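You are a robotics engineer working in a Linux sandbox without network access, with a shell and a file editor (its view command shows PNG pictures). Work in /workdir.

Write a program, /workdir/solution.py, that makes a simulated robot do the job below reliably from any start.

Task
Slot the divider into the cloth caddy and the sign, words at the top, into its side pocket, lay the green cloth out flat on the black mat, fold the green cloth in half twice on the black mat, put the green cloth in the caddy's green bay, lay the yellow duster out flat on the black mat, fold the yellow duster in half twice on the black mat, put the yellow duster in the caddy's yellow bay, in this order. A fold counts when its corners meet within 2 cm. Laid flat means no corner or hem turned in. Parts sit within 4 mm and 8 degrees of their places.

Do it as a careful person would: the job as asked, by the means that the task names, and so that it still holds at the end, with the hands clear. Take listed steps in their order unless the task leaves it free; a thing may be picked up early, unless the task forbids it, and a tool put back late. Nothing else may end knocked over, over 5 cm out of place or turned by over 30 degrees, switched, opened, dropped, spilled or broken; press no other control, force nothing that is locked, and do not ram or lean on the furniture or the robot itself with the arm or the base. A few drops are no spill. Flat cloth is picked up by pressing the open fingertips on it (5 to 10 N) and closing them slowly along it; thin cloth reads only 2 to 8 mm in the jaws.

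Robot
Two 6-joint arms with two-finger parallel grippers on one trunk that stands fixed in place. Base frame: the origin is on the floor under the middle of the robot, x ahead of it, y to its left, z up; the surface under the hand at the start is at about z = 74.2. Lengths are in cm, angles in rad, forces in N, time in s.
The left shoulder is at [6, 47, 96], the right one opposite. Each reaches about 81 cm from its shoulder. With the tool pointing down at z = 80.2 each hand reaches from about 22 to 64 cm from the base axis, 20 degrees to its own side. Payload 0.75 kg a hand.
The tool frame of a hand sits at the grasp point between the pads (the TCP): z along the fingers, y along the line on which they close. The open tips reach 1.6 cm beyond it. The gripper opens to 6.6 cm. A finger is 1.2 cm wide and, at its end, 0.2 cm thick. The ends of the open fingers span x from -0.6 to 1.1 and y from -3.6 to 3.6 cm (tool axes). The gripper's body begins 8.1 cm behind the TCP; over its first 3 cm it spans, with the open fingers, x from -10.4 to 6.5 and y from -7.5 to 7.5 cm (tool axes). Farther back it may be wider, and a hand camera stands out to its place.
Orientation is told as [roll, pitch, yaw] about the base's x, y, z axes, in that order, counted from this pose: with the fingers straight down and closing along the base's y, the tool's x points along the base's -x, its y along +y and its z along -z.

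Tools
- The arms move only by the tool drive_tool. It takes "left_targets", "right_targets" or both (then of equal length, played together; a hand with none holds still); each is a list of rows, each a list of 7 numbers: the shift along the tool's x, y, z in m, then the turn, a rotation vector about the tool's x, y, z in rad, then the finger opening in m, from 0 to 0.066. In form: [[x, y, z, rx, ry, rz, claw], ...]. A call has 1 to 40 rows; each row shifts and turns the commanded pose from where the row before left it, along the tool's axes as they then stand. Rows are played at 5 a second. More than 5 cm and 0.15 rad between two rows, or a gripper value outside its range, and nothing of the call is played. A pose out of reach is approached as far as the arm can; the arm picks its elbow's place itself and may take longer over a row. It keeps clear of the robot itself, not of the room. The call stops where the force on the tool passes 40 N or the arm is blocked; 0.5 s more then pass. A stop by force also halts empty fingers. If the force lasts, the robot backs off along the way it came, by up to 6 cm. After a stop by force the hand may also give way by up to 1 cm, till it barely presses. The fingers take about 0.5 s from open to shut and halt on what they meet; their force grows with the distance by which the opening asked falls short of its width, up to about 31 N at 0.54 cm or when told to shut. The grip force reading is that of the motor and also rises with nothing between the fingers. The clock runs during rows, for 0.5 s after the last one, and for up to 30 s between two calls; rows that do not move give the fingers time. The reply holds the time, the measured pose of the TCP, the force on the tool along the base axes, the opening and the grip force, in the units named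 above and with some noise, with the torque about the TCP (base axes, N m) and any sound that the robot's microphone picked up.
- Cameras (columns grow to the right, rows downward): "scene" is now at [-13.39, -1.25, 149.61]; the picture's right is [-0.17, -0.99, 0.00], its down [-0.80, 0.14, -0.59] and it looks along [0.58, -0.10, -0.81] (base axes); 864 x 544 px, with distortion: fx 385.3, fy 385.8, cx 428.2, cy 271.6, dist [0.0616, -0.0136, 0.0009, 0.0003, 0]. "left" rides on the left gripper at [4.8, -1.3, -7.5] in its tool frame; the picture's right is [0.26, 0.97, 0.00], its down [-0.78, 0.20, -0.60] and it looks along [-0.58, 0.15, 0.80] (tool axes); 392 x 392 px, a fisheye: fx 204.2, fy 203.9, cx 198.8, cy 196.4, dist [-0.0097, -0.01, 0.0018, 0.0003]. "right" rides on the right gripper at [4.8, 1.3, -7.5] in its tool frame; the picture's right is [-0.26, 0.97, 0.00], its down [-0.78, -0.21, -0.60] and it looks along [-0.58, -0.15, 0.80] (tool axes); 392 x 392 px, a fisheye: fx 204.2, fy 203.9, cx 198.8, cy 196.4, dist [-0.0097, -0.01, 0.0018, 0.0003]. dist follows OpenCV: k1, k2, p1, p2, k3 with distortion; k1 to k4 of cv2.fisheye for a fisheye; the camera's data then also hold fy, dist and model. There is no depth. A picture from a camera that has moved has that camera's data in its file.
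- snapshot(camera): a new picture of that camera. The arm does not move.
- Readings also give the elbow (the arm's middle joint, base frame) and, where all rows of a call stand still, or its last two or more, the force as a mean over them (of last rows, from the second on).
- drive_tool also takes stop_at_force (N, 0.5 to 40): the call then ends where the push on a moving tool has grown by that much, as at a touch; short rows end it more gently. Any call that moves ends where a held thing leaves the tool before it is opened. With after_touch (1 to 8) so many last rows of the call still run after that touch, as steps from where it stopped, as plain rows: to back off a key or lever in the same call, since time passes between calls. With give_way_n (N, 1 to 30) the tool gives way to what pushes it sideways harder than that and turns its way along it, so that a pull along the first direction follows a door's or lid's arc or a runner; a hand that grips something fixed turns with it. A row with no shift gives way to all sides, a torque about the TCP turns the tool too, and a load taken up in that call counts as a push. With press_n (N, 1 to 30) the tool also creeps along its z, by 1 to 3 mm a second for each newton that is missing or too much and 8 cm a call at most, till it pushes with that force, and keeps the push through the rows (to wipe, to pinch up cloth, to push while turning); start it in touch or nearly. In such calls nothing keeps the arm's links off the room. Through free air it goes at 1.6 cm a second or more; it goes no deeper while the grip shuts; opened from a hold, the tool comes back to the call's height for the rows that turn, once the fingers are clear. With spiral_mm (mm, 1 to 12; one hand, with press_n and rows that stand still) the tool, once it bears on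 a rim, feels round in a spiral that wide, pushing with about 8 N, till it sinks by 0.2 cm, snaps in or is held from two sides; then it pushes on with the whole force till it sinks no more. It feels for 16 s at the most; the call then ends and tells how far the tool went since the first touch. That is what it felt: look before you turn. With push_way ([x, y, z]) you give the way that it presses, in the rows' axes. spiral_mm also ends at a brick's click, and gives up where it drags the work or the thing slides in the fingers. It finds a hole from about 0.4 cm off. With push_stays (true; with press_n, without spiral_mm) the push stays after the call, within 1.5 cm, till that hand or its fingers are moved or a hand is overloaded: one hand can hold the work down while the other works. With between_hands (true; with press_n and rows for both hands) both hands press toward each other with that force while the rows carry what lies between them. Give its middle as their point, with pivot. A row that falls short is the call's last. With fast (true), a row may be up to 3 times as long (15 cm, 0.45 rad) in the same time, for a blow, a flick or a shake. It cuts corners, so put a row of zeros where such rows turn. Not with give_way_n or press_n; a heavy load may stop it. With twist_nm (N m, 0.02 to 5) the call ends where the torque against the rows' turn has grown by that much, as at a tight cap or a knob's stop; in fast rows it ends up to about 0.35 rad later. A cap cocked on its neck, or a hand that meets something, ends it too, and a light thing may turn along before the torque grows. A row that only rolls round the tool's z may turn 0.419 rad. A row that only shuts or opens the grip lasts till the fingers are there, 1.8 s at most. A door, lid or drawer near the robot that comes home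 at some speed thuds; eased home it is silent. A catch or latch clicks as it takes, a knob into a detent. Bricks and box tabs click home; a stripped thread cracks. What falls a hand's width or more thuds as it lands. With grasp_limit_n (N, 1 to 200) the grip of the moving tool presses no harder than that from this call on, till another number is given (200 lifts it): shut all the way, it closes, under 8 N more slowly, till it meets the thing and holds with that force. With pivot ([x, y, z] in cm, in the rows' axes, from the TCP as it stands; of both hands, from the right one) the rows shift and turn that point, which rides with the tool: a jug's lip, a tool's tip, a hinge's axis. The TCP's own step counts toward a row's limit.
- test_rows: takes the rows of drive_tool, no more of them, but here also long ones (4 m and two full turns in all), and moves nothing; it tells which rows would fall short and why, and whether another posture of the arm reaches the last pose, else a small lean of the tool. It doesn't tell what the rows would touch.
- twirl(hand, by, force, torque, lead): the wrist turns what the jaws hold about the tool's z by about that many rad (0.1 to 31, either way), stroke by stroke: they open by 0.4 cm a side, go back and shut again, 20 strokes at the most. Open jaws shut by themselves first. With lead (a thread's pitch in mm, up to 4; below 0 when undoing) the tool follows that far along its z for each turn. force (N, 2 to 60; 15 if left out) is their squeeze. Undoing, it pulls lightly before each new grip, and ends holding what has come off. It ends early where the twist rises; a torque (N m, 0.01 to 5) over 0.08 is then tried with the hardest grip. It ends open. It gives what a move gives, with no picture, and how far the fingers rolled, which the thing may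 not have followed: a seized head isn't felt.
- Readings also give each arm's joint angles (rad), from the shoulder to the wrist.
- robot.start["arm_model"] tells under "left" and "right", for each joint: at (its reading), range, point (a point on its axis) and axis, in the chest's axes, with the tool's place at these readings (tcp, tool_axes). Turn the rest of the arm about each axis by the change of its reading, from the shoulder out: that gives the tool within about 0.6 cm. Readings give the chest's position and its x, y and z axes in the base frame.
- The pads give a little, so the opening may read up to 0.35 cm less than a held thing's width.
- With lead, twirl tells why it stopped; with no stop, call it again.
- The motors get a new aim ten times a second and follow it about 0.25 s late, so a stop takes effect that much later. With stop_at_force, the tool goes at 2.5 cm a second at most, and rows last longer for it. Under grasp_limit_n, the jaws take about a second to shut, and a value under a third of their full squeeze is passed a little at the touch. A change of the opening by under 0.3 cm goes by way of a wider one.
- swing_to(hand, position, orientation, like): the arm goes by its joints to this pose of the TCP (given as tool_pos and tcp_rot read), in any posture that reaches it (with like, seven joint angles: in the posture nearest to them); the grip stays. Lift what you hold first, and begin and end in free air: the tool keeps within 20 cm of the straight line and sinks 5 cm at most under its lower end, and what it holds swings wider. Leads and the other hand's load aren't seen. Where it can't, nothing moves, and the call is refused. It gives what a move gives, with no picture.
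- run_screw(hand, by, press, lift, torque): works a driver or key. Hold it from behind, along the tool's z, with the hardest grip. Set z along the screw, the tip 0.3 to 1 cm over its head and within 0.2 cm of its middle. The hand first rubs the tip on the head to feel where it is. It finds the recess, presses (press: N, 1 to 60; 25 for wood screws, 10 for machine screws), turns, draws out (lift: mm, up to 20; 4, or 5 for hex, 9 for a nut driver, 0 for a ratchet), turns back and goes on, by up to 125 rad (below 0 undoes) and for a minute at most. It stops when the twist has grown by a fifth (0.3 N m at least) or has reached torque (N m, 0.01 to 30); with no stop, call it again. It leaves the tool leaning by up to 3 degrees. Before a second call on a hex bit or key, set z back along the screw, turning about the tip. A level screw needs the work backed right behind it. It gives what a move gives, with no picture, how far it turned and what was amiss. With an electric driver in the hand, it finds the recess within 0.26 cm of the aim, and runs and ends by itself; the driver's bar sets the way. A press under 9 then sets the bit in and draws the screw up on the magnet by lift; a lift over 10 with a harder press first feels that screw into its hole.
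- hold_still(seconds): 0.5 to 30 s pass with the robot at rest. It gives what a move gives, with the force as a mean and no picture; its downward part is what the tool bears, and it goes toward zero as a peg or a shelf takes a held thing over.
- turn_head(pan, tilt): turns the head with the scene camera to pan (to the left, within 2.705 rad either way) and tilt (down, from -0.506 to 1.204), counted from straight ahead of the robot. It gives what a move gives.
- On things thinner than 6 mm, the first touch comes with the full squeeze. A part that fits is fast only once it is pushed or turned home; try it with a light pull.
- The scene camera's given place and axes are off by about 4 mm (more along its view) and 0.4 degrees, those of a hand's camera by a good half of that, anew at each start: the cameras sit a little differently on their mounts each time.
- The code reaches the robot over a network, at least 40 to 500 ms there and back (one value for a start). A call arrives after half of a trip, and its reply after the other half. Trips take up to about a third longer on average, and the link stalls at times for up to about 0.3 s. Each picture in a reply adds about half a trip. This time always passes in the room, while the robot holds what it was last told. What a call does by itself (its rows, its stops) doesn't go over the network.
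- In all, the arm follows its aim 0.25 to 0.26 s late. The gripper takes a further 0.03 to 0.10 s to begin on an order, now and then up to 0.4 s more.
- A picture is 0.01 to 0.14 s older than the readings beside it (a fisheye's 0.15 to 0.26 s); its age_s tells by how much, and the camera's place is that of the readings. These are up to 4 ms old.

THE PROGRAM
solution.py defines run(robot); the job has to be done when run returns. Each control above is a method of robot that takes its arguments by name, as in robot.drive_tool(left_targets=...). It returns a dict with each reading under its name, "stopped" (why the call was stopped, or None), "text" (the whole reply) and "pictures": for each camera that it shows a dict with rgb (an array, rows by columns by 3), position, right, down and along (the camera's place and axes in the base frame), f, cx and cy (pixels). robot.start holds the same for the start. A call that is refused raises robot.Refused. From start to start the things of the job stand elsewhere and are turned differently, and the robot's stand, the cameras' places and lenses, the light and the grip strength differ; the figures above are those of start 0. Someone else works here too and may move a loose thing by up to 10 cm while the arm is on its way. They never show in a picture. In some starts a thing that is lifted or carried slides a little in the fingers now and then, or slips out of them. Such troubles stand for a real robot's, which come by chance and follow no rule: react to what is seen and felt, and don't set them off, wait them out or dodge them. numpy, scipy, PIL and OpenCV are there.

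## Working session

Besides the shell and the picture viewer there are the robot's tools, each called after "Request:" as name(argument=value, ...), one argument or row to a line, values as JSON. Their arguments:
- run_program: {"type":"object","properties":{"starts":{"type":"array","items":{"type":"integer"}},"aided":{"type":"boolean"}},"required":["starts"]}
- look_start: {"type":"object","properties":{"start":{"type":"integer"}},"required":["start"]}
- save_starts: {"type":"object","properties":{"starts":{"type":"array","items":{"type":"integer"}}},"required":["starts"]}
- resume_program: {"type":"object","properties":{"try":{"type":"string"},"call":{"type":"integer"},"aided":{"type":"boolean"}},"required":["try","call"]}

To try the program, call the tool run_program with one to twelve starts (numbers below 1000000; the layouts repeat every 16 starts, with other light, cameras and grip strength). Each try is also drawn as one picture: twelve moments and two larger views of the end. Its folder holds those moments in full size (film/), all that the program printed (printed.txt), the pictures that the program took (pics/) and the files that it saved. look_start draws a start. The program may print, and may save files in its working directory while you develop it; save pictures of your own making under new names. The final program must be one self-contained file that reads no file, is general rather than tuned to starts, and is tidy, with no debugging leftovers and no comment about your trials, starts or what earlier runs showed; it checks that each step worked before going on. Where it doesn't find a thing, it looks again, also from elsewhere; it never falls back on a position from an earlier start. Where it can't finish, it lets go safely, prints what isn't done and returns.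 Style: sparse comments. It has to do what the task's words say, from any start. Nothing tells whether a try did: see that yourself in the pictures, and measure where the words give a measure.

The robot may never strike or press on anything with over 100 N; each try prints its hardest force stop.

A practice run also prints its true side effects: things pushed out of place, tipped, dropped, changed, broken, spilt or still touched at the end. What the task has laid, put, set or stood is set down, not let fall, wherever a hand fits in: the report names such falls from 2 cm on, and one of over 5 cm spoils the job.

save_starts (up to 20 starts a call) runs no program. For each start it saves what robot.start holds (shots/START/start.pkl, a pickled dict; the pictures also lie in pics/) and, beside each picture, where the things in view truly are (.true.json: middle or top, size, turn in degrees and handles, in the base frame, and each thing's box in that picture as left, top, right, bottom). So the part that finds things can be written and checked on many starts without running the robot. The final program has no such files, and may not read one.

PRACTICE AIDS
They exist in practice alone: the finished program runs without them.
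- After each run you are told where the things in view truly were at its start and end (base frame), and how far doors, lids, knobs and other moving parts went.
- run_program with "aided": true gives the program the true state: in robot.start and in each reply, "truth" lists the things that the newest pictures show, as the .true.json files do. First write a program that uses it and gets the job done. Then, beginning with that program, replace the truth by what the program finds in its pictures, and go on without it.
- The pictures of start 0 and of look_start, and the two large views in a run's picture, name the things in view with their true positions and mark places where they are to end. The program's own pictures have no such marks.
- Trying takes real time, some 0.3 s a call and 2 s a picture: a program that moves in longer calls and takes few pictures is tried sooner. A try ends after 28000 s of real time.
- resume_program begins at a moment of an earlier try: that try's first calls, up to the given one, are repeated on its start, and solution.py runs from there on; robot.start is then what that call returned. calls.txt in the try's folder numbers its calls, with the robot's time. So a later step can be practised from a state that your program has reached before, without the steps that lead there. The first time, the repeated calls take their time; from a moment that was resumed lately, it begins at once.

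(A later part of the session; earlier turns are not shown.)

```bash
cd /workdir; cat src/c_arm.py src/g_hands.py
```

```text
SURFACE = 74.2
TIP = 1.6
OPEN = 6.6
ROW_TIME = 0.2
TRIM_LIMIT = np.array([3.0] * 3 + [0.15] * 3)


class Pose:
    """A rigid frame; for a hand also the finger opening and how hard it is to press down."""

    def __init__(self, pos, axes=np.eye(3), grip=None, push=0.0):
        self.pos, self.axes, self.grip, self.push = np.array(pos, float), np.array(axes, float), grip, push

    def __matmul__(self, other):
        if isinstance(other, Pose):
            return Pose(self.pos + self.axes @ other.pos, self.axes @ other.axes)
        return np.asarray(other, float) @ self.axes.T + self.pos

    def inverse(self):
        return Pose(-self.pos @ self.axes, self.axes.T)

    def shifted(self, by, grip=None):
        return Pose(self.pos + by, self.axes, self.grip if grip is None else grip)

    def raised(self, by, grip=None):
        return self.shifted(UP * by, grip)

    def opened(self, grip):
        return Pose(self.pos, self.axes, grip)

    def twisted(self, twist):
        return Pose(self.pos + twist[:3], turn(twist[3:]) @ self.axes, self.grip)

    def twist_to(self, other):
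        return np.r_[other.pos - self.pos, turn_of(other.axes @ self.axes.T)]

    @property
    def yaw(self):
        return angle_of(self.axes[:, 0])

    @property
    def facing(self):
        """Heading of a hand."""
        return angle_of(-left_of(self.axes[:, 1]))

    @property
    def tip(self):
        return self.pos + TIP * self.axes[:, 2]


def level(xy, z, yaw):
    return Pose(at(xy, z), turn(UP * yaw))


def hand_axes(yaw, lean=0.0, cant=0.0):
    """Fingers down and closing across the heading yaw; they lean towards that heading and cant to its left."""
    return turn(UP * yaw) @ turn([cant, 0, 0]) @ turn([0, -lean, 0]) @ POINT_DOWN


def tips_at(tip, axes, grip=None):
    return Pose(tip - TIP * axes[:, 2], axes, grip)


class Arm:
    """One arm: its reach, its command, and how its true pose differs from the read one."""

    SPREAD = np.r_[[0.04] * 6, [0.5, 0.5, 0.15], [0.2] * 3, [0.004] * 3]
    LOOSENESS = np.diag([0.08] * 3 + [0.003] * 3) ** 2
    FRICTION = np.array([4.0, 10.0, 5.5, 1.0, 1.0, 5.0]) / 1000
    STIFFNESS = np.array([2.4, 2.4, 2.7, 1.1, 1.1, 1.1]) * 1e4

    def __init__(self, name, start):
        self.name = name
        model = start["arm_model"][name]
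        points = np.array(model["point"]) + start["chest position"]
        self.shoulder = points[1]
        self.side = np.sign(self.shoulder[1])
        self.upper, self.fore = norm(points[3] - points[1]), norm(points[5] - points[3])
        self.hand = norm(np.array(model["tcp"]) + start["chest position"] - points[5])
        self.information, self.evidence = np.diag(self.SPREAD ** -2), np.zeros(len(self.SPREAD))
        self.offsets = self.evidence.copy()
        self.update(start)
        self.aim = self.sent = self.read.opened(min(self.width, OPEN))
        self.trim, self.lead = np.zeros(6), np.zeros(6)

    def update(self, reply):
        axes = Rotation.from_euler("xyz", reply[self.name + "_tcp_rot"]).as_matrix() @ POINT_DOWN
        self.read = Pose(reply[self.name + "_tool_pos"], axes)
        self.width = reply[self.name + "_grip_width"]
        self.force = np.array(reply.get(self.name + "_mean force", reply[self.name + "_force"]))

    def links(self, pose):
        wrist = pose.pos - self.hand * pose.axes[:, 2]
        span = wrist - self.shoulder
        out, far = unit(at(span, 0.0)), norm(span)
        rise = np.arcsin(span[2] / far) + np.arccos(
            np.clip((self.upper ** 2 + far ** 2 - self.fore ** 2) / (2 * self.upper * far), -1, 1))
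        return out, rise, self.shoulder + self.upper * (np.cos(rise) * out + np.sin(rise) * UP), wrist

    def roll(self, pose):
        """Angle of the last joint."""
        _, _, elbow, wrist = self.links(pose)
        hinge = unit(np.cross(wrist - elbow, pose.axes[:, 2]))
        return float(np.arctan2(hinge @ pose.axes[:, 0], hinge @ pose.axes[:, 1]))

    def slack(self, pose):
        """How far, in cm, the pose lies inside the arm's comfortable range."""
        out, rise, elbow, wrist = self.links(pose)
        fore, z = unit(wrist - elbow), pose.axes[:, 2]
        bend, hinge = np.arccos(np.clip(fore @ z, -1, 1)), unit(np.cross(fore, z))
        span = norm(wrist - self.shoulder)
        return float(min(self.upper + self.fore - 0.6 - span, span - 16, 12 * (rise - 0.19), 12 * (bend - 0.25),
                         12 * (2.1 - bend), 8 * (2.8 - abs(self.roll(pose))), 8 * (hinge @ np.cross(UP, out) - 0.2)))

    def error_basis(self, pose):
        """Twists of the tool (first nine) and its camera (all) per unit of each unknown offset."""
        out, _, elbow, wrist = self.links(pose)
        across, fore, z = np.cross(UP, out), unit(wrist - elbow), pose.axes[:, 2]
        joints = ((UP, self.shoulder), (across, self.shoulder), (across, elbow), (fore, wrist),
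                  (unit(np.cross(fore, z)), wrist), (z, wrist))
        lens = pose @ [4.8, -1.3 * self.side, -7.5]
        turns = [np.r_[np.cross(a, pose.pos - p), a] for a, p in joints + tuple((a, lens) for a in pose.axes.T)]
        shifts = [np.r_[a, 0, 0, 0] for a in (*np.eye(3), *pose.axes.T)]
        return np.array(turns[:6] + shifts + turns[6:]).T

    def error(self, read):
        return self.error_basis(read)[:, :9] @ self.offsets[:9]

    def learn(self, twist, covariance):
        basis, weight = self.error_basis(self.read), np.linalg.inv(covariance + self.LOOSENESS)
        self.information = self.information + basis.T @ weight @ basis
        self.evidence = self.evidence + basis.T @ weight @ twist
        self.offsets = np.linalg.solve(self.information, self.evidence)

    def to_read(self, pose):
        guess = pose.twisted(-self.error(pose))
        return pose.twisted(-self.error(guess))

    @property
    def pose(self):
        return self.read.twisted(self.error(self.read))

    @property
    def goal(self):
        return self.aim.twisted(self.error(self.aim))

    def reaches(self, *poses, slack=0.0):
        error = self.error(poses[0]) if self.slack(poses[0]) > -6 else np.zeros(6)
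        return all(self.slack(p.twisted(-error)) >= slack for p in poses)

    def reaching(self, tip, yaw, lean=0.0, cant=0.0, grip=None, slack=0.5):
        """Pose with the fingertips at tip, leaning and canted as little more than asked as the reach allows."""
        low = tip[2] < SURFACE + 5
        options = [(abs(l - lean) + 1.6 * abs(c - cant) + (l - lean) ** 2, l, c)
                   for l in lean + np.arange(-0.5, 1.3, 0.05) for c in cant + np.arange(-0.7, 0.75, 0.1)
                   if np.hypot(l, c) < (0.7 if low else 1.35)]
        error, best = self.error(tips_at(tip, hand_axes(yaw, lean, cant))), (-np.inf, None)
        for _, l, c in sorted(options):
            pose = tips_at(tip, hand_axes(yaw, l, c), grip)
            room = self.slack(pose.twisted(-error))
            if room >= slack:
                return pose
            best = max(best, (room, pose), key=lambda b: b[0])
        return best[1]

    def bearing(self, point):
        return angle_of(np.asarray(point)[:2] - self.shoulder[:2])

    def between(self, a, b, share):
        """Pose on the way from a to b, turning the way that the last joint allows."""
        turning = wrap(angle_of(b.axes[:, 1]) - angle_of(a.axes[:, 1]))
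        if abs(turning) > 1.0 and min(-a.axes[2, 2], -b.axes[2, 2]) > 0.4:
            expected = self.roll(a) - self.roll(b) + wrap(self.bearing(b.pos) - self.bearing(a.pos))
            turning = expected + wrap(turning - expected)
        rest = turn_of(turn(-UP * turning) @ b.axes @ a.axes.T)
        return Pose(a.pos + share * (b.pos - a.pos), turn(UP * turning * share) @ turn(rest * share) @ a.axes,
                    a.grip + share * (b.grip - a.grip)), abs(turning) + norm(rest)

    def overcome(self, twist, pose):
        """Leads each joint's command by its friction, the way that it is to move."""
        jacobian = self.error_basis(pose)[:, :6]
        if pose.push:
            # the joints are wound up so that the fingertips press straight down and do not skid
            self.lead = np.zeros(6)
            return jacobian @ (jacobian[2] * -pose.push / self.STIFFNESS)
        step = np.linalg.solve(jacobian, twist)
        self.lead = np.clip(self.lead + 5 * np.sign(step) * np.maximum(np.abs(step) - 3e-4, 0), -self.FRICTION, self.FRICTION)
        return jacobian @ self.lead

    def row_to(self, pose):
        command = pose.twisted(self.trim + self.overcome(self.aim.twist_to(pose), pose))
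        shift, spin = (command.pos - self.sent.pos) @ self.sent.axes, turn_of(self.sent.axes.T @ command.axes)
        shift, spin = shift * min(1.0, 4.95 / max(norm(shift), 1e-9)), spin * min(1.0, 0.148 / max(norm(spin), 1e-9))
        self.aim, self.sent = pose, self.sent @ Pose(shift, turn(spin))
        return [float(v) for v in (*(shift / 100), *spin, np.clip(pose.grip, 0, OPEN) / 100)]

    def resume(self, sent):
        self.sent, self.aim = sent, self.read.opened(self.aim.grip)

    def body(self, grip):
        """Points on the outside of the hand, in the tool's frame."""
        fingers = [[x, side * (grip / 2 + y), z] for side in (-1, 1) for z, wide, thick in
                   ((TIP, 0.6, 0.2), (0, 0.8, 1.0), (-1.5, 1.0, 1.8), (-3, 1.3, 3.2), (-4.5, 1.8, 4.2), (-6.5, 2.0, 4.2))
                   for x in (-wide, wide) for y in (0, thick)]
        rail = [[x, y, z] for x in (-3.5, 3.5) for y in np.linspace(-7.5, 7.5, 7) for z in (-8.1, -11.5)]
        camera = [[x, y - 1.3 * self.side, z] for x in (3.5, 6.5) for y in (-1.4, 1.4) for z in (-6.4, -9)]
        bracket = [[x, y, z] for x in (-7, -10.6) for y in (-3, 0, 3) for z in (-8.1, -11, -14)]
        wrist = [[x, y, z] for x in (-3, 3) for y in (-3.5, 3.5) for z in (-15, -19, -23)]
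        return np.array(fingers + rail + camera + bracket + wrist)


class Rig:
    """Moves both arms in true coordinates."""

    def __init__(self, robot):
        self.robot = robot
        self.left, self.right = Arm("left", robot.start), Arm("right", robot.start)
        self.arms = (self.left, self.right)
        self.reply = robot.start

    def other(self, arm):
        return self.right if arm is self.left else self.left

    def note(self, reply):
        self.reply = reply
        for arm in self.arms:
            arm.update(reply)

    def play(self, paths, **options):
        """Plays lists of read poses as rows; gives the reason if it was stopped."""
        first, count, skip = 0, max(len(p) for p in paths.values()), 0
        while first < count:
            rows, trails = {}, {}
            for arm, path in paths.items():
                rows[arm.name + "_targets"], trails[arm] = [], [(arm.sent, arm.aim)]
                for pose in path[first:first + 40]:
                    rows[arm.name + "_targets"].append(arm.row_to(pose))
                    trails[arm].append((arm.sent, arm.aim))
            self.note(self.robot.drive_tool(**rows, **options))
            stopped, played = self.reply["stopped"], min(count - first, 40)
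            short = re.findall(r"(\w+) hand out of reach.*?row (\d+)", self.reply["text"])
            ends = re.findall(r"row (\d+)", stopped or "")[:1] or [number for _, number in short]
            row = min([played] + [max(int(number), 1) for number in ends])
            for arm, trail in trails.items():
                arm.sent, arm.aim = trail[row]
                if stopped and "row's line" in stopped:
                    way = unit(arm.sent.pos - trail[row - 1][0].pos)
                    arm.resume(arm.sent.shifted(way * ((arm.read.pos - arm.sent.pos) @ way)))
                elif stopped or arm.name in dict(short):
                    arm.resume(arm.read)
                elif "press_n" in options:
                    way = arm.sent.axes @ options["push_way"]
                    arm.resume(arm.sent.shifted(way * ((arm.read.pos - arm.sent.pos) @ way + 0.4)))
            if stopped:
                return stopped
            # a row that falls short ends the call; the rest of the way is taken up a little farther on
            skip += row < played
            first = min(first + row + skip, count - 1) if row < played else first + row
        return None

    def press(self, paths, force, **options):
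        """Plays the paths while the hands press down."""
        way = unit(sum(-UP @ arm.sent.axes for arm in paths))
        return self.play(paths, press_n=force, push_way=[float(v) for v in way], **options)

    def move(self, paths, speed=20.0, grip_speed=12.0, rest=0, **options):
        """Moves hands together through equally many true poses; speed (cm/s) may be given per leg."""
        paths = {arm: [p] if isinstance(p, Pose) else list(p) for arm, p in paths.items()}
        legs = max(len(p) for p in paths.values())
        steps = {arm: [arm.aim] for arm in paths}
        for leg, pace in enumerate(np.broadcast_to(speed, legs)):
            ends, count = {}, 1
            for arm, path in paths.items():
                a, b = steps[arm][-1], arm.to_read(path[min(leg, len(path) - 1)])
                ends[arm] = a, b.opened(a.grip if b.grip is None else b.grip)
                count = max(count, norm(b.pos - a.pos) / (pace * ROW_TIME), arm.between(*ends[arm], 0)[1] / 0.13,
                            abs(ends[arm][1].grip - a.grip) / (grip_speed * ROW_TIME))
            count = int(np.ceil(count))
            for arm, (a, b) in ends.items():
                steps[arm] += [arm.between(a, b, k / count)[0] for k in range(1, count + 1)]
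        return self.play({arm: s[1:] + [s[-1]] * rest for arm, s in steps.items()}, **options)

    def settle(self, *arms, within=0.2, angle=0.025, rounds=3, weights=(1, 1, 1)):
        """Trims the command in free air until the hands rest where they are aimed."""
        for _ in range(rounds):
            paths = {}
            for arm in arms:
                miss = arm.read.twist_to(arm.aim)
                if norm(miss[:3] * weights) > within or norm(miss[3:]) > angle:
                    miss *= min(0.8, 1.5 / max(norm(miss[:3]), 1e-6), 0.1 / max(norm(miss[3:]), 1e-6))
                    arm.trim = np.clip(arm.trim + miss, -TRIM_LIMIT, TRIM_LIMIT)
                    arm.overcome(miss, arm.aim)
                    paths[arm] = [arm.aim] * 2
            if not paths or self.play(paths):
                break

    def grip(self, openings, speed=12.0, rest=1, **options):
        count = max(int(np.ceil(abs(o - arm.aim.grip) / (speed * ROW_TIME))) for arm, o in openings.items())
        return self.play({arm: [arm.aim.opened(g) for g in np.r_[np.linspace(arm.aim.grip, o, count + 1)[1:], [o] * rest]]
                          for arm, o in openings.items()}, **options)

    def parked(self, arm):
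        return Pose(at(arm.shoulder + [21, -3 * arm.side, 0], SURFACE + 28), hand_axes(0.0), OPEN)

    def park(self, *arms):
        paths = {}
        for arm in arms or self.arms:
            here, home = arm.goal, self.parked(arm)
< truncated lines 311-374 >
...r, height)
        if outline is None and not self.held:
            self.rig.park()
            for pan, tilt in ((0.0, 0.0), (0.45, 0.0), (-0.45, 0.0), (0.0, 0.25)):
                self.world.glance(pan, tilt)
                outline = outline or self.outline(colour, height)
            self.world.glance(0.0, 0.0)
        DBG_look(self, colour, outline)
        if outline is None:
            raise Mishap("the cloth is not in sight")
        return outline

    def room(self, arm, pose):
        """Clearance of a hand from the caddy, what stands in it, the wall and the robot."""
        world, points = self.world, pose @ arm.body(pose.grip)
        plates = [plate.distance(points, world.caddy @ plate.seat) for plate in world.fitted]
        return min(plates + [world.caddy_gap(points), world.mat.pos[0] + 30 - points[:, 0].max(), box_distance(points, DECK, DECK_SIZE)])

    def fitting(self, arm, tip, yaw, opening, cant=0.0, leans=LEANS):
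        """Poses with the open fingertips at tip that the arm reaches and has room for."""
        other, fingers = self.rig.other(arm), tip + np.outer(np.linspace(-0.5, 0.5, 7) * opening, at(left_of(heading(yaw)), 0.0))
        if self.world.caddy_gap(fingers) < 0.8:
            return
        for lean in leans:
            pose = tips_at(tip, hand_axes(yaw, lean, cant), opening)
            if arm.reaches(pose.raised(-0.7), pose, slack=X.slack) and arm.reaches(pose.raised(HOVER + 1), slack=X.slack - 0.4) and self.room(arm, pose) > 0.8:
                if other not in self.held or gap((arm, pose), (other, other.goal.opened(0.0))) > 3.0:
                    yield abs(lean - 0.05) + 0.1 * abs(arm.roll(pose)), pose

    def edge_pinches(self, arm, outline, corner, ahead, offsets=(1.5, 2.2, 3.0, 4.0, 5.0)):
        """Ways of pinching an edge beside a corner with one fingertip on the cloth, the best first."""
        along = corner.ahead if ahead else corner.behind
        found = []
        for skew in (0, 0.2, -0.2, 0.4, -0.4):
            across = heading(angle_of(along) + skew + (np.pi / 2 if ahead else -np.pi / 2))
            for offset in offsets:
                rim = outline.rim(corner.xy + offset * along, across)
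                if rim is not None and outline.inside(rim + BITE * across) > 1.0:
                    break
            else:
                continue
            tip = at(rim + (BITE - PINCH_OPENING / 2) * across, SURFACE)
            if box_distance(tip[None], self.world.caddy, TRAY_SIZE) < 0 or tip[0] < self.world.edge + 2:
                continue
            extra = 2 * abs(skew) + 0.3 * abs(offset - offsets[0]) + sum(norm(rim - spot) < 3 for spot in self.missed)
            for flip in (0, np.pi):
                for cost, pose in islice(self.fitting(arm, tip, angle_of(along) + skew + flip, PINCH_OPENING), 4):
                    pinch = Pinch(arm, pose, rim, 5.5, heading(angle_of(along) + skew), cost + extra + 0.1 * flip)
                    pinch.outer, pinch.offset = -np.sign(across @ pose.axes[:2, 1]), offset
                    found.append(pinch)
        return sorted(found, key=lambda p: p.cost)

    def ridge_pinches(self, arm, tip, along, radius, opening=4.0, leans=LEANS, flips=(0, np.pi)):
        """Ways of raising a ridge that runs through tip, with both fingertips on the cloth, the best first."""
        found = [Pinch(arm, pose, tip[:2], radius, along, cost + 0.1 * flip) for flip in flips
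                 for cost, pose in islice(self.fitting(arm, tip, angle_of(along) + flip, opening, leans=leans), 5)]
        return sorted(found, key=lambda p: p.cost)

    @staticmethod
    def together(first, second, least=3.5):
        pairs = sorted(product(first[:12], second[:12]), key=lambda p: p[0].cost + p[1].cost)
        return next((list(pair) for pair in pairs if gap(*((p.arm, p.pose) for p in pair)) > least), None)

    def hover(self, poses, height=SURFACE + 12):
        """Brings hands to poses by a way above the things on the table."""
        paths = {}
        for arm, pose in poses.items():
            here = arm.goal
            far = norm((here.pos - pose.pos)[:2]) > 3 or abs(wrap(here.facing - pose.facing)) > 0.5
            away = here.raised(far * max(height - here.tip[2], 0), arm.aim.grip)
            above = (pose.raised(far * max(z - pose.tip[2], 0)) for z in height - np.arange(8))
            paths[arm] = [away if arm.reaches(away) else arm.reaching(away.tip, away.facing, grip=away.grip),
                          next(filter(arm.reaches, above), pose), pose]
        self.carry(paths, 24, rest=1)

    def locate(self, pinch, outline, colour):
        """How far the hand's picture puts the cloth from where it is expected."""
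        arm, point = pinch.arm, pinch.point
        view = self.world.close_up(arm, learn=False)
        own = view.tool.twist_to(arm.pose) * [1, 1, 0, 0, 0, 1]
        if not pinch.radius:
            return own
        other = self.rig.other(arm)
        body = other.pose @ other.body(other.width)
        body = body[(body - view.pos) @ view.axes[:, 2] > 1]
        if len(body) > 2:
            cv2.fillConvexPoly(view.classes, cv2.convexHull(view.project(body).astype(np.int32)), 0)
        patch = Plan(point - pinch.radius, point + pinch.radius, 0.2 + pinch.radius / 100)
        share = self.seen(view, colour, patch, outline.z)
        known = np.isfinite(share) & (np.linalg.norm(patch.xy - point, axis=-1) < pinch.radius)
        known &= np.abs(outline.inside(patch.xy)) < (5.5 if pinch.radius < 6 else 2.0)
        if known.sum() < 200:
            return own
        shift = np.zeros(2)
        for step, count in ((0.3, 8), (0.06, 4)):
            shifts = shift + step * np.array(list(product(range(-count, count + 1), repeat=2)))
            expected = np.clip(0.5 + 3 * outline.inside(patch.xy[known] - shifts[:, None]), 0, 1)
            misfit = np.abs(expected - share[known]).mean(1) + 0.008 * (shifts ** 2).sum(1)
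            shift = shifts[misfit.argmin()]
        P('   locate', arm.name, shift, own[:2], view.fitted, round(misfit.min(), 3), known.sum()); DBG_aim(view, point, outline, shift)
        if misfit.min() > 0.2 or norm(shift) > (1.2 if pinch.radius > 6 else 2.6 if misfit.min() < 0.12 else 1.8):
            self.missed.append(point)
            raise Mishap("the cloth is not where it was seen")
        # a flat cloth's far-off hems are measured better from the head
        return own + np.r_[shift, 0, 0, 0, 0] * (pinch.radius < 6)

    def reach_for(self, pinches, outline, colour, exact):
        """Brings the open fingertips onto the cloth."""
        self.hover({p.arm: p.pose.raised(HOVER) for p in pinches})
        for p in pinches:
            p.pose = p.pose.twisted(self.locate(p, outline, colour))
        self.carry({p.arm: p.pose.raised(1.5) for p in pinches}, 10, rest=1)
        self.rig.settle(*(p.arm for p in pinches), within=0.2, angle=0.012 if exact else 0.025, rounds=2 + exact, weights=(1, 1, 0.4))
        self.carry({p.arm: p.pose.raised(-0.3) for p in pinches}, 4)
        for _ in range(3 * exact):
            misses = {p: at(p.pose.tip - p.arm.pose.tip, 0.0) for p in pinches}
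            P('   touch', [np.r_[miss @ p.pose.axes[:, 1], norm(miss)] for p, miss in misses.items()])
            off = [p for p, miss in misses.items() if abs(miss @ p.pose.axes[:, 1]) > 0.08 or norm(miss) > 0.5]
            if not off:
                break
            self.carry({p.arm: p.pose.raised(1.5) for p in off}, 8)
            for p in off:
                p.arm.trim[:3] += 0.8 * misses[p]
            self.carry({p.arm: [p.pose.raised(1.5), p.pose.raised(-0.3)] for p in off}, 4)

    def rub(self, arms, openings, force, shifts=None):
        """Presses the fingertips down while they open or close."""
        touch = {arm: arm.aim.raised(arm.read.pos[2] - arm.aim.pos[2]) for arm in arms}
        stopped = self.rig.play({arm: [Pose(p.pos, p.axes, p.grip, (force + 2) * k) for k in (0.4, 0.7, 1, 1)] for arm, p in touch.items()})
        rows = {}
        for arm, p in touch.items():
            push, way = force + 2 + np.clip(force - arm.force[2], -5, 5), np.zeros(3) if shifts is None else shifts[arm]
            # the slight sway keeps the rows at their pace
            rows[arm] = [Pose(p.pos + p.axes[:, 0] * 0.012 * (k % 2) + way * (grip - openings[0]), p.axes, grip, push) for k, grip in enumerate(openings)]
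        return stopped or self.rig.play(rows)

    def nip(self, pinches, force):
        opening = pinches[0].pose.grip
        return self.rub([p.arm for p in pinches], np.r_[np.linspace(opening, 0, X.rows or int(2 * opening) + 2), 0, 0], force)

    def take(self, pinches, outline, colour, force=11.0, exact=False):
        self.reach_for(pinches, outline, colour, exact)
        self.grasped(pinches, self.nip(pinches, force))

    def grasped(self, pinches, stopped):
        for p in pinches:
            P('   pinched', p.arm.name, p.arm.width, 'at', p.point, p.arm.pose.tip - p.pose.tip, p.arm.force, ROBOT[0].time)
            self.held[p.arm] = p
        self.missed += [p.point for p in pinches]
        self.check(stopped)
        self.carry({p.arm: p.arm.pose.raised(2.5, 0.0) for p in pinches}, 8)
        self.missed = []

    def check(self, stopped):
        lost = [arm for arm in self.held if arm.width < 0.05 or "left the tool" in (stopped or "") and f"({arm.name} hand)" in stopped]
        for arm in lost:
            del self.held[arm]
        if lost or stopped:
            raise Mishap("the cloth slipped" if lost else stopped)

    def carry(self, paths, speed, **options):
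        self.check(self.rig.move(paths, speed, **options))

    def insist(self, paths, speed, **options):
        """A motion that is taken up again after a stop."""
        for _ in range(3):
            if not self.rig.move(paths, speed, **options):
                break

    def let_go(self, *arms):
        """Sets pinched edges down: the inner fingertip stays while the outer one strokes the hem out."""
        if not arms:
            return
        self.rig.move({arm: arm.goal.raised(SURFACE + 0.1 + 0.3 * arm.width - arm.goal.tip[2]) for arm in arms}, 8, stop_at_force=18)
        paths = {}
        for arm in arms:
            here, pinch = arm.goal, self.held.pop(arm)
            opening = pinch.bite + 0.8
            opened = here.shifted((unit(at(here.axes[:, 1], 0.0)) * pinch.outer + UP * abs(here.axes[2, 1])) * opening / 2, opening)
            paths[arm] = [opened, opened.raised(2.5), opened.raised(5.0, 6.0)]
        self.insist(paths, 10, grip_speed=4.5)

    def stroke(self, pinches, outline, colour):
        """Smooths corners: the inner fingertip holds the cloth while the outer one slides out over the corner."""
        arms = [p.arm for p in pinches]
        self.reach_for(pinches, outline, colour, False)
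        self.rub(arms, np.r_[0.6, 0.6, np.linspace(0.6, 6.2, 9), 6.2], X.iron, {p.arm: at(p.along, 0.0) / 2 for p in pinches})
        self.insist({arm: arm.goal.raised(4.0) for arm in arms}, 10)

    def lift_free(self):
        paths = {arm: [arm.goal.raised(0.5, max(arm.aim.grip, 3.0)), arm.goal.raised(max(SURFACE + 8 - arm.goal.tip[2], 0.5), PINCH_OPENING)]
                 for arm in self.rig.arms if arm not in self.held}
        if paths:
            self.insist(paths, 10)

    def recover(self):
        """Sets down on the mat whatever is still held."""
        mat = self.world.mat.pos
        self.lift_free()
        for attempt in range(2):
            try:
                self.stand_by()
                paths = {}
                for arm in self.held:
                    here, end = arm.goal, mat[:2] + (4, arm.side * (12 if len(self.held) > 1 else 3))
                    if here.tip[2] > SURFACE + 3.5 or box_distance(here.tip[None], self.world.mat, (*MAT_SIZE, 9)) > 0:
                        paths[arm] = [arm.reaching(at(xy, z), here.facing, 0.1, grip=0.0) for xy, z in
                                      ((here.tip, max(here.tip[2], SURFACE + 18)), (end - (12, 0), SURFACE + 22), (end, SURFACE + 2))]
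                if paths:
                    self.carry(paths, 15)
                break
            except Mishap:
                continue
        self.let_go(*self.held)

    def stand_by(self):
        """Takes the free hands out of the head's view of the mat."""
        poses = {}
        for arm in self.rig.arms:
            pose = tips_at(np.array([self.world.mat.pos[0] - 11, arm.side * 36, SURFACE + 19]), hand_axes(-arm.side * 1.0), PINCH_OPENING)
            if arm not in self.held and norm(arm.goal.pos - pose.pos) > 3:
                poses[arm] = pose
        if poses:
            self.hover(poses)

    def pair(self, middle, span, facings, angle=np.pi / 2, cant=0.0):
        """Poses of both hands holding a line; cant turns the fingers towards the robot."""
        reach, poses = at(heading(angle), 0.0) * span / 2, []
        for arm, facing in zip(self.rig.arms, facings):
            lean = (0.15 + max(24 - span, 0) * 0.045) * np.cos(facing - angle - (arm.side + 1) * np.pi / 2)
            poses.append(arm.reaching(middle + arm.side * reach, facing, lean, cant_towards(-heading(0.0), facing, cant), 0.0, 1.3))
        return poses

    def both(self, pairs, speed, **options):
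        self.carry(dict(zip(self.rig.arms, zip(*pairs))), speed, **options)

    def span(self):
        return norm(self.rig.left.pose.tip - self.rig.right.pose.tip)

    def hang(self, middle, span):
        """Lifts what both hands hold and brings it across in front of the robot; gives the hands' headings."""
        arms = self.rig.arms
        a, b = (arm.goal.tip for arm in arms)
        start, angle = (a + b) / 2, angle_of(a - b)
        facings, turns = np.array([arm.goal.facing for arm in arms]), np.zeros(2)
        for k, arm in enumerate(arms):
            # each hand turns its part of the cloth towards the other hand, the way that its last joint allows
            end = wrap(facings[k] - arm.side * np.pi / 2 - angle_of(self.held[arm].along) - arm.bearing(middle))
            turns[k] = end - wrap(facings[k] - arm.bearing(arm.goal.pos)) + arm.bearing(middle) - arm.bearing(arm.goal.pos)
        self.both([self.pair(at(start + (middle - start) * share, start[2] + (middle[2] - start[2]) * rise), span,
                             facings + turns * share, angle + wrap(np.pi / 2 - angle) * share)
                   for share, rise in ((0.05, 0.3), (0.2, 0.6), (0.5, 0.85), (0.8, 0.97), (1, 1))], 18, rest=1)
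        return facings + turns

    def over_edge(self, length, end, height):
        """Way (x, z, share of the cant) that draws a hanging cloth over the table's edge, which combs it straight."""
        edge, low = self.world.edge, max(0.45 * length, 6.5)
        return [(x, SURFACE + z, cant) for x, z, cant in (
            (edge - 3.5, length + 3, 0.5), (edge - 3.5, low, 1), (edge + 4, 0.6 * low, 1), (end - 4, height + 1, 1), (end, height, 1))]
```

```bash
cd /workdir; sed -n 305,320p src/c_arm.py; sed -n 1,66p src/g_hands.py; cat src/f_outline.py
```

```text
        return Pose(at(arm.shoulder + [21, -3 * arm.side, 0], SURFACE + 28), hand_axes(0.0), OPEN)

    def park(self, *arms):
        paths = {}
        for arm in arms or self.arms:
            here, home = arm.goal, self.parked(arm)
            if norm(here.pos - home.pos) > 3:
                inward = unit(at(arm.shoulder - here.pos, 0.0))
                rise = max(SURFACE + 16 - here.pos[2], 0.0)
                paths[arm] = [here.raised(rise / 2), here.shifted(UP * rise + inward * rise / 3), home]
        if paths:
            self.move(paths, 22)


BITE = 2.7
PINCH_OPENING = 4.5
HOVER = 5.0
LEANS = (0.1, 0.0, 0.2, -0.1, 0.3, -0.2, 0.4, -0.3, 0.5, -0.4, 0.6, -0.5)
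DECK, DECK_SIZE = Pose([0, 0, 60]), (31, 80, 62)
HAND_BLOCKS = (((0, 0, -0.7), (2.4, 8, 4.6)), ((0, 0, -5.5), (4, 12.9, 5.2)), ((0, 0, -9.8), (7, 15, 3.4)),
               ((-6.8, 0, -11), (7.6, 6, 5.9)), ((5, 0, -7.7), (3, 5.4, 2.6)), ((0, 0, -17), (6, 7, 12)))


class Mishap(Exception):
    """The cloth slipped, or was not where it had been seen."""


class Pinch:
    """A place for the open fingertips; the hand's picture is checked within radius of point."""

    def __init__(self, arm, pose, point, radius, along=None, cost=0.0):
        self.arm, self.pose, self.point, self.radius, self.along, self.cost = arm, pose, point, radius, along, cost
        self.outer, self.offset, self.bite = 0.0, 0.0, BITE


def gap(*hands):
    """Clearance between two hands, each given as its arm and pose."""
    return min(box_distance(pose @ arm.body(pose.grip), other @ Pose(centre), size)
               for (arm, pose), (_, other) in (hands, hands[::-1]) for centre, size in HAND_BLOCKS)


def cant_towards(direction, facing, cant):
    return cant * np.sign(direction @ left_of(heading(facing)))


class Hands:
    """Seeing, pinching, carrying and letting go of cloth."""

    def __init__(self, world):
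        self.world, self.rig = world, world.rig
        self.held, self.missed = {}, []

    def seen(self, view, colour, plan, z):
        return sample(cloth_share(view, colour), view.project(at(plan.xy, z)), np.nan)

    def outline(self, colour, height=0.15):
        """The cloth as the head sees it, or None."""
        world, plan = self.world, self.world.plan
        view = world.overview()
        world.track_caddy(view)
        label = plan.fill(rectangle(world.bay(colour), LABEL_SIZE, 0.8))
        mask = (self.seen(view, colour, plan, SURFACE + height) > 0.45) & ~label
        for blob in blobs(morph(mask, cv2.MORPH_CLOSE, 1), 700):
            if world.table[blob].mean() > 0.4:
                return Outline(plan, ndi.binary_fill_holes(blob), SURFACE + height)
        return None

    def look(self, colour, height=0.15):
        self.stand_by()
        outline = self.outline(colour, height)
        if outline is None and not self.held:
            self.rig.park()
            for pan, tilt in ((0.0, 0.0), (0.45, 0.0), (-0.45, 0.0), (0.0, 0.25)):
                self.world.glance(pan, tilt)
                outline = outline or self.outline(colour, height)
            self.world.glance(0.0, 0.0)
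        DBG_look(self, colour, outline)
        if outline is None:


class Corner:
    """A convex point of an outline, with the directions of the edges that leave it."""

    def __init__(self, outline, index):
        self.index = index
        lines, bend = [], 0.0
        for way in (1, -1):
            points = outline.stretch(index + 3 * way, index + 15 * way)
            middle = points.mean(0)
            _, spread, axes = np.linalg.svd(points - middle)
            lines.append((middle, axes[0] * np.sign(axes[0] @ (points[-1] - points[0]))))
            bend += spread[1] / np.sqrt(len(points))
        (a, self.ahead), (b, self.behind) = lines
        self.angle = float(np.arccos(np.clip(self.ahead @ self.behind, -1, 1)))
        self.xy = outline.points[index]
        meet = a + self.ahead * np.linalg.lstsq(np.c_[self.ahead, -self.behind], b - a, rcond=None)[0][0]
        blunt = norm(meet - self.xy)
        if blunt < 0.8:
            self.xy = meet
        self.inward = unit(self.ahead + self.behind)
        self.quality = float(np.exp(-((self.angle - np.pi / 2) / 0.4) ** 2 - (blunt / 0.9) ** 2 - (bend / 0.25) ** 2))
        self.sharpness = float(np.clip((2.2 - outline.wedge(index)) / 0.8, 0, 1))


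class Outline:
    """A cloth seen from above; its points run anticlockwise, a grid step apart."""

    def __init__(self, plan, mask, z):
        self.plan, self.mask, self.z = plan, mask, z
        self.area = mask.sum() * plan.step ** 2
        self.centre = plan.xy[mask].mean(0)
        self.field = plan.distance(~mask) - plan.distance(mask)
        rim = max(cv2.findContours(mask.astype(np.uint8), cv2.RETR_EXTERNAL, cv2.CHAIN_APPROX_NONE)[0], key=len)
        points = ndi.gaussian_filter1d(plan.low + rim[:, 0, ::-1] * plan.step, 1.0, axis=0, mode="wrap")
        if cv2.contourArea(points.astype(np.float32), True) < 0:
            points = points[::-1]
        points = np.vstack([points, points[:1]])
        way = np.r_[0, np.cumsum(np.linalg.norm(np.diff(points, axis=0), axis=1))]
        self.points = np.stack([np.interp(np.arange(0, way[-1], plan.step), way, p) for p in points.T], 1)
        into, onward = self.points - np.roll(self.points, 8, 0), np.roll(self.points, -8, 0) - self.points
        turning = wrap(np.arctan2(onward[:, 1], onward[:, 0]) - np.arctan2(into[:, 1], into[:, 0]))
        peaks = (turning == ndi.maximum_filter1d(turning, 15, mode="wrap")) & (turning > 0.45)
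        self.corners = [Corner(self, int(k)) for k in np.flatnonzero(peaks)]

    def stretch(self, first, last):
        way = 1 if last >= first else -1
        return self.points[np.arange(first, last + way, way) % len(self.points)]

    def wedge(self, index):
        a, tip, b = self.points[(index + np.array([-8, 0, 8])) % len(self.points)]
        return float(np.arccos(np.clip(unit(a - tip) @ unit(b - tip), -1, 1)))

    def corner_near(self, xy, within=3.0):
        near = [c for c in self.corners if norm(c.xy - xy) < within]
        return min(near, key=lambda c: norm(c.xy - xy) - 2 * c.sharpness, default=None)

    def between(self, a, b):
        return self.stretch(a.index, a.index + (b.index - a.index) % len(self.points))

    def inside(self, xy):
        """Distance from the rim, negative outside."""
        return self.plan.value(self.field, xy, -9.0)

    def between_rims(self, xy, way):
        """How far along way from xy the cloth begins and ends, on a few lines side by side."""
        steps = np.arange(-30, 30, 0.1)
        lines = (self.inside(xy + aside * left_of(way) + np.outer(steps, way)).ravel() > 0 for aside in np.arange(-3, 3.1, 1.0))
        return np.array([steps[line][[0, -1]] for line in lines if line.any()])

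    def rim(self, xy, inward):
        """Where a line coming inward past xy first meets the cloth."""
        line = xy + np.outer(np.arange(-3.5, 4, 0.1), inward)
        depth = self.inside(line)
        enters = np.flatnonzero((depth[:-1] <= 0) & (depth[1:] > 0))
        return line[enters[0]] + 0.05 * inward if len(enters) else None


def cloth_share(view, colour):
    """For each pixel, how much of it the cloth covers; NaN where the fingers hide the view."""
    rgb = view.rgb.astype(np.float32) * (TABLE_COLOUR / view.balance).astype(np.float32)
    rough = view.classes == colour
    core, rest = morph(rough, cv2.MORPH_ERODE, 1), ~morph(rough, cv2.MORPH_DILATE, 1) & (view.classes > 0)

    def nearby(where):
        weight = cv2.GaussianBlur(where.astype(np.float32), (0, 0), 1.5)[..., None]
        return cv2.GaussianBlur(rgb * where[..., None], (0, 0), 1.5) / np.maximum(weight, 1e-4), weight[..., 0] > 0.01

    (cloth, has_cloth), (ground, has_ground) = nearby(core), nearby(rest)
    share = ((rgb - ground) * (cloth - ground)).sum(-1) / np.maximum(((cloth - ground) ** 2).sum(-1), 1)
    share = np.where(has_cloth & has_ground & ~core & ~rest, np.clip(share, 0, 1), rough)
    return np.where(view.classes > 0, share, np.nan).astype(np.float32)
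```

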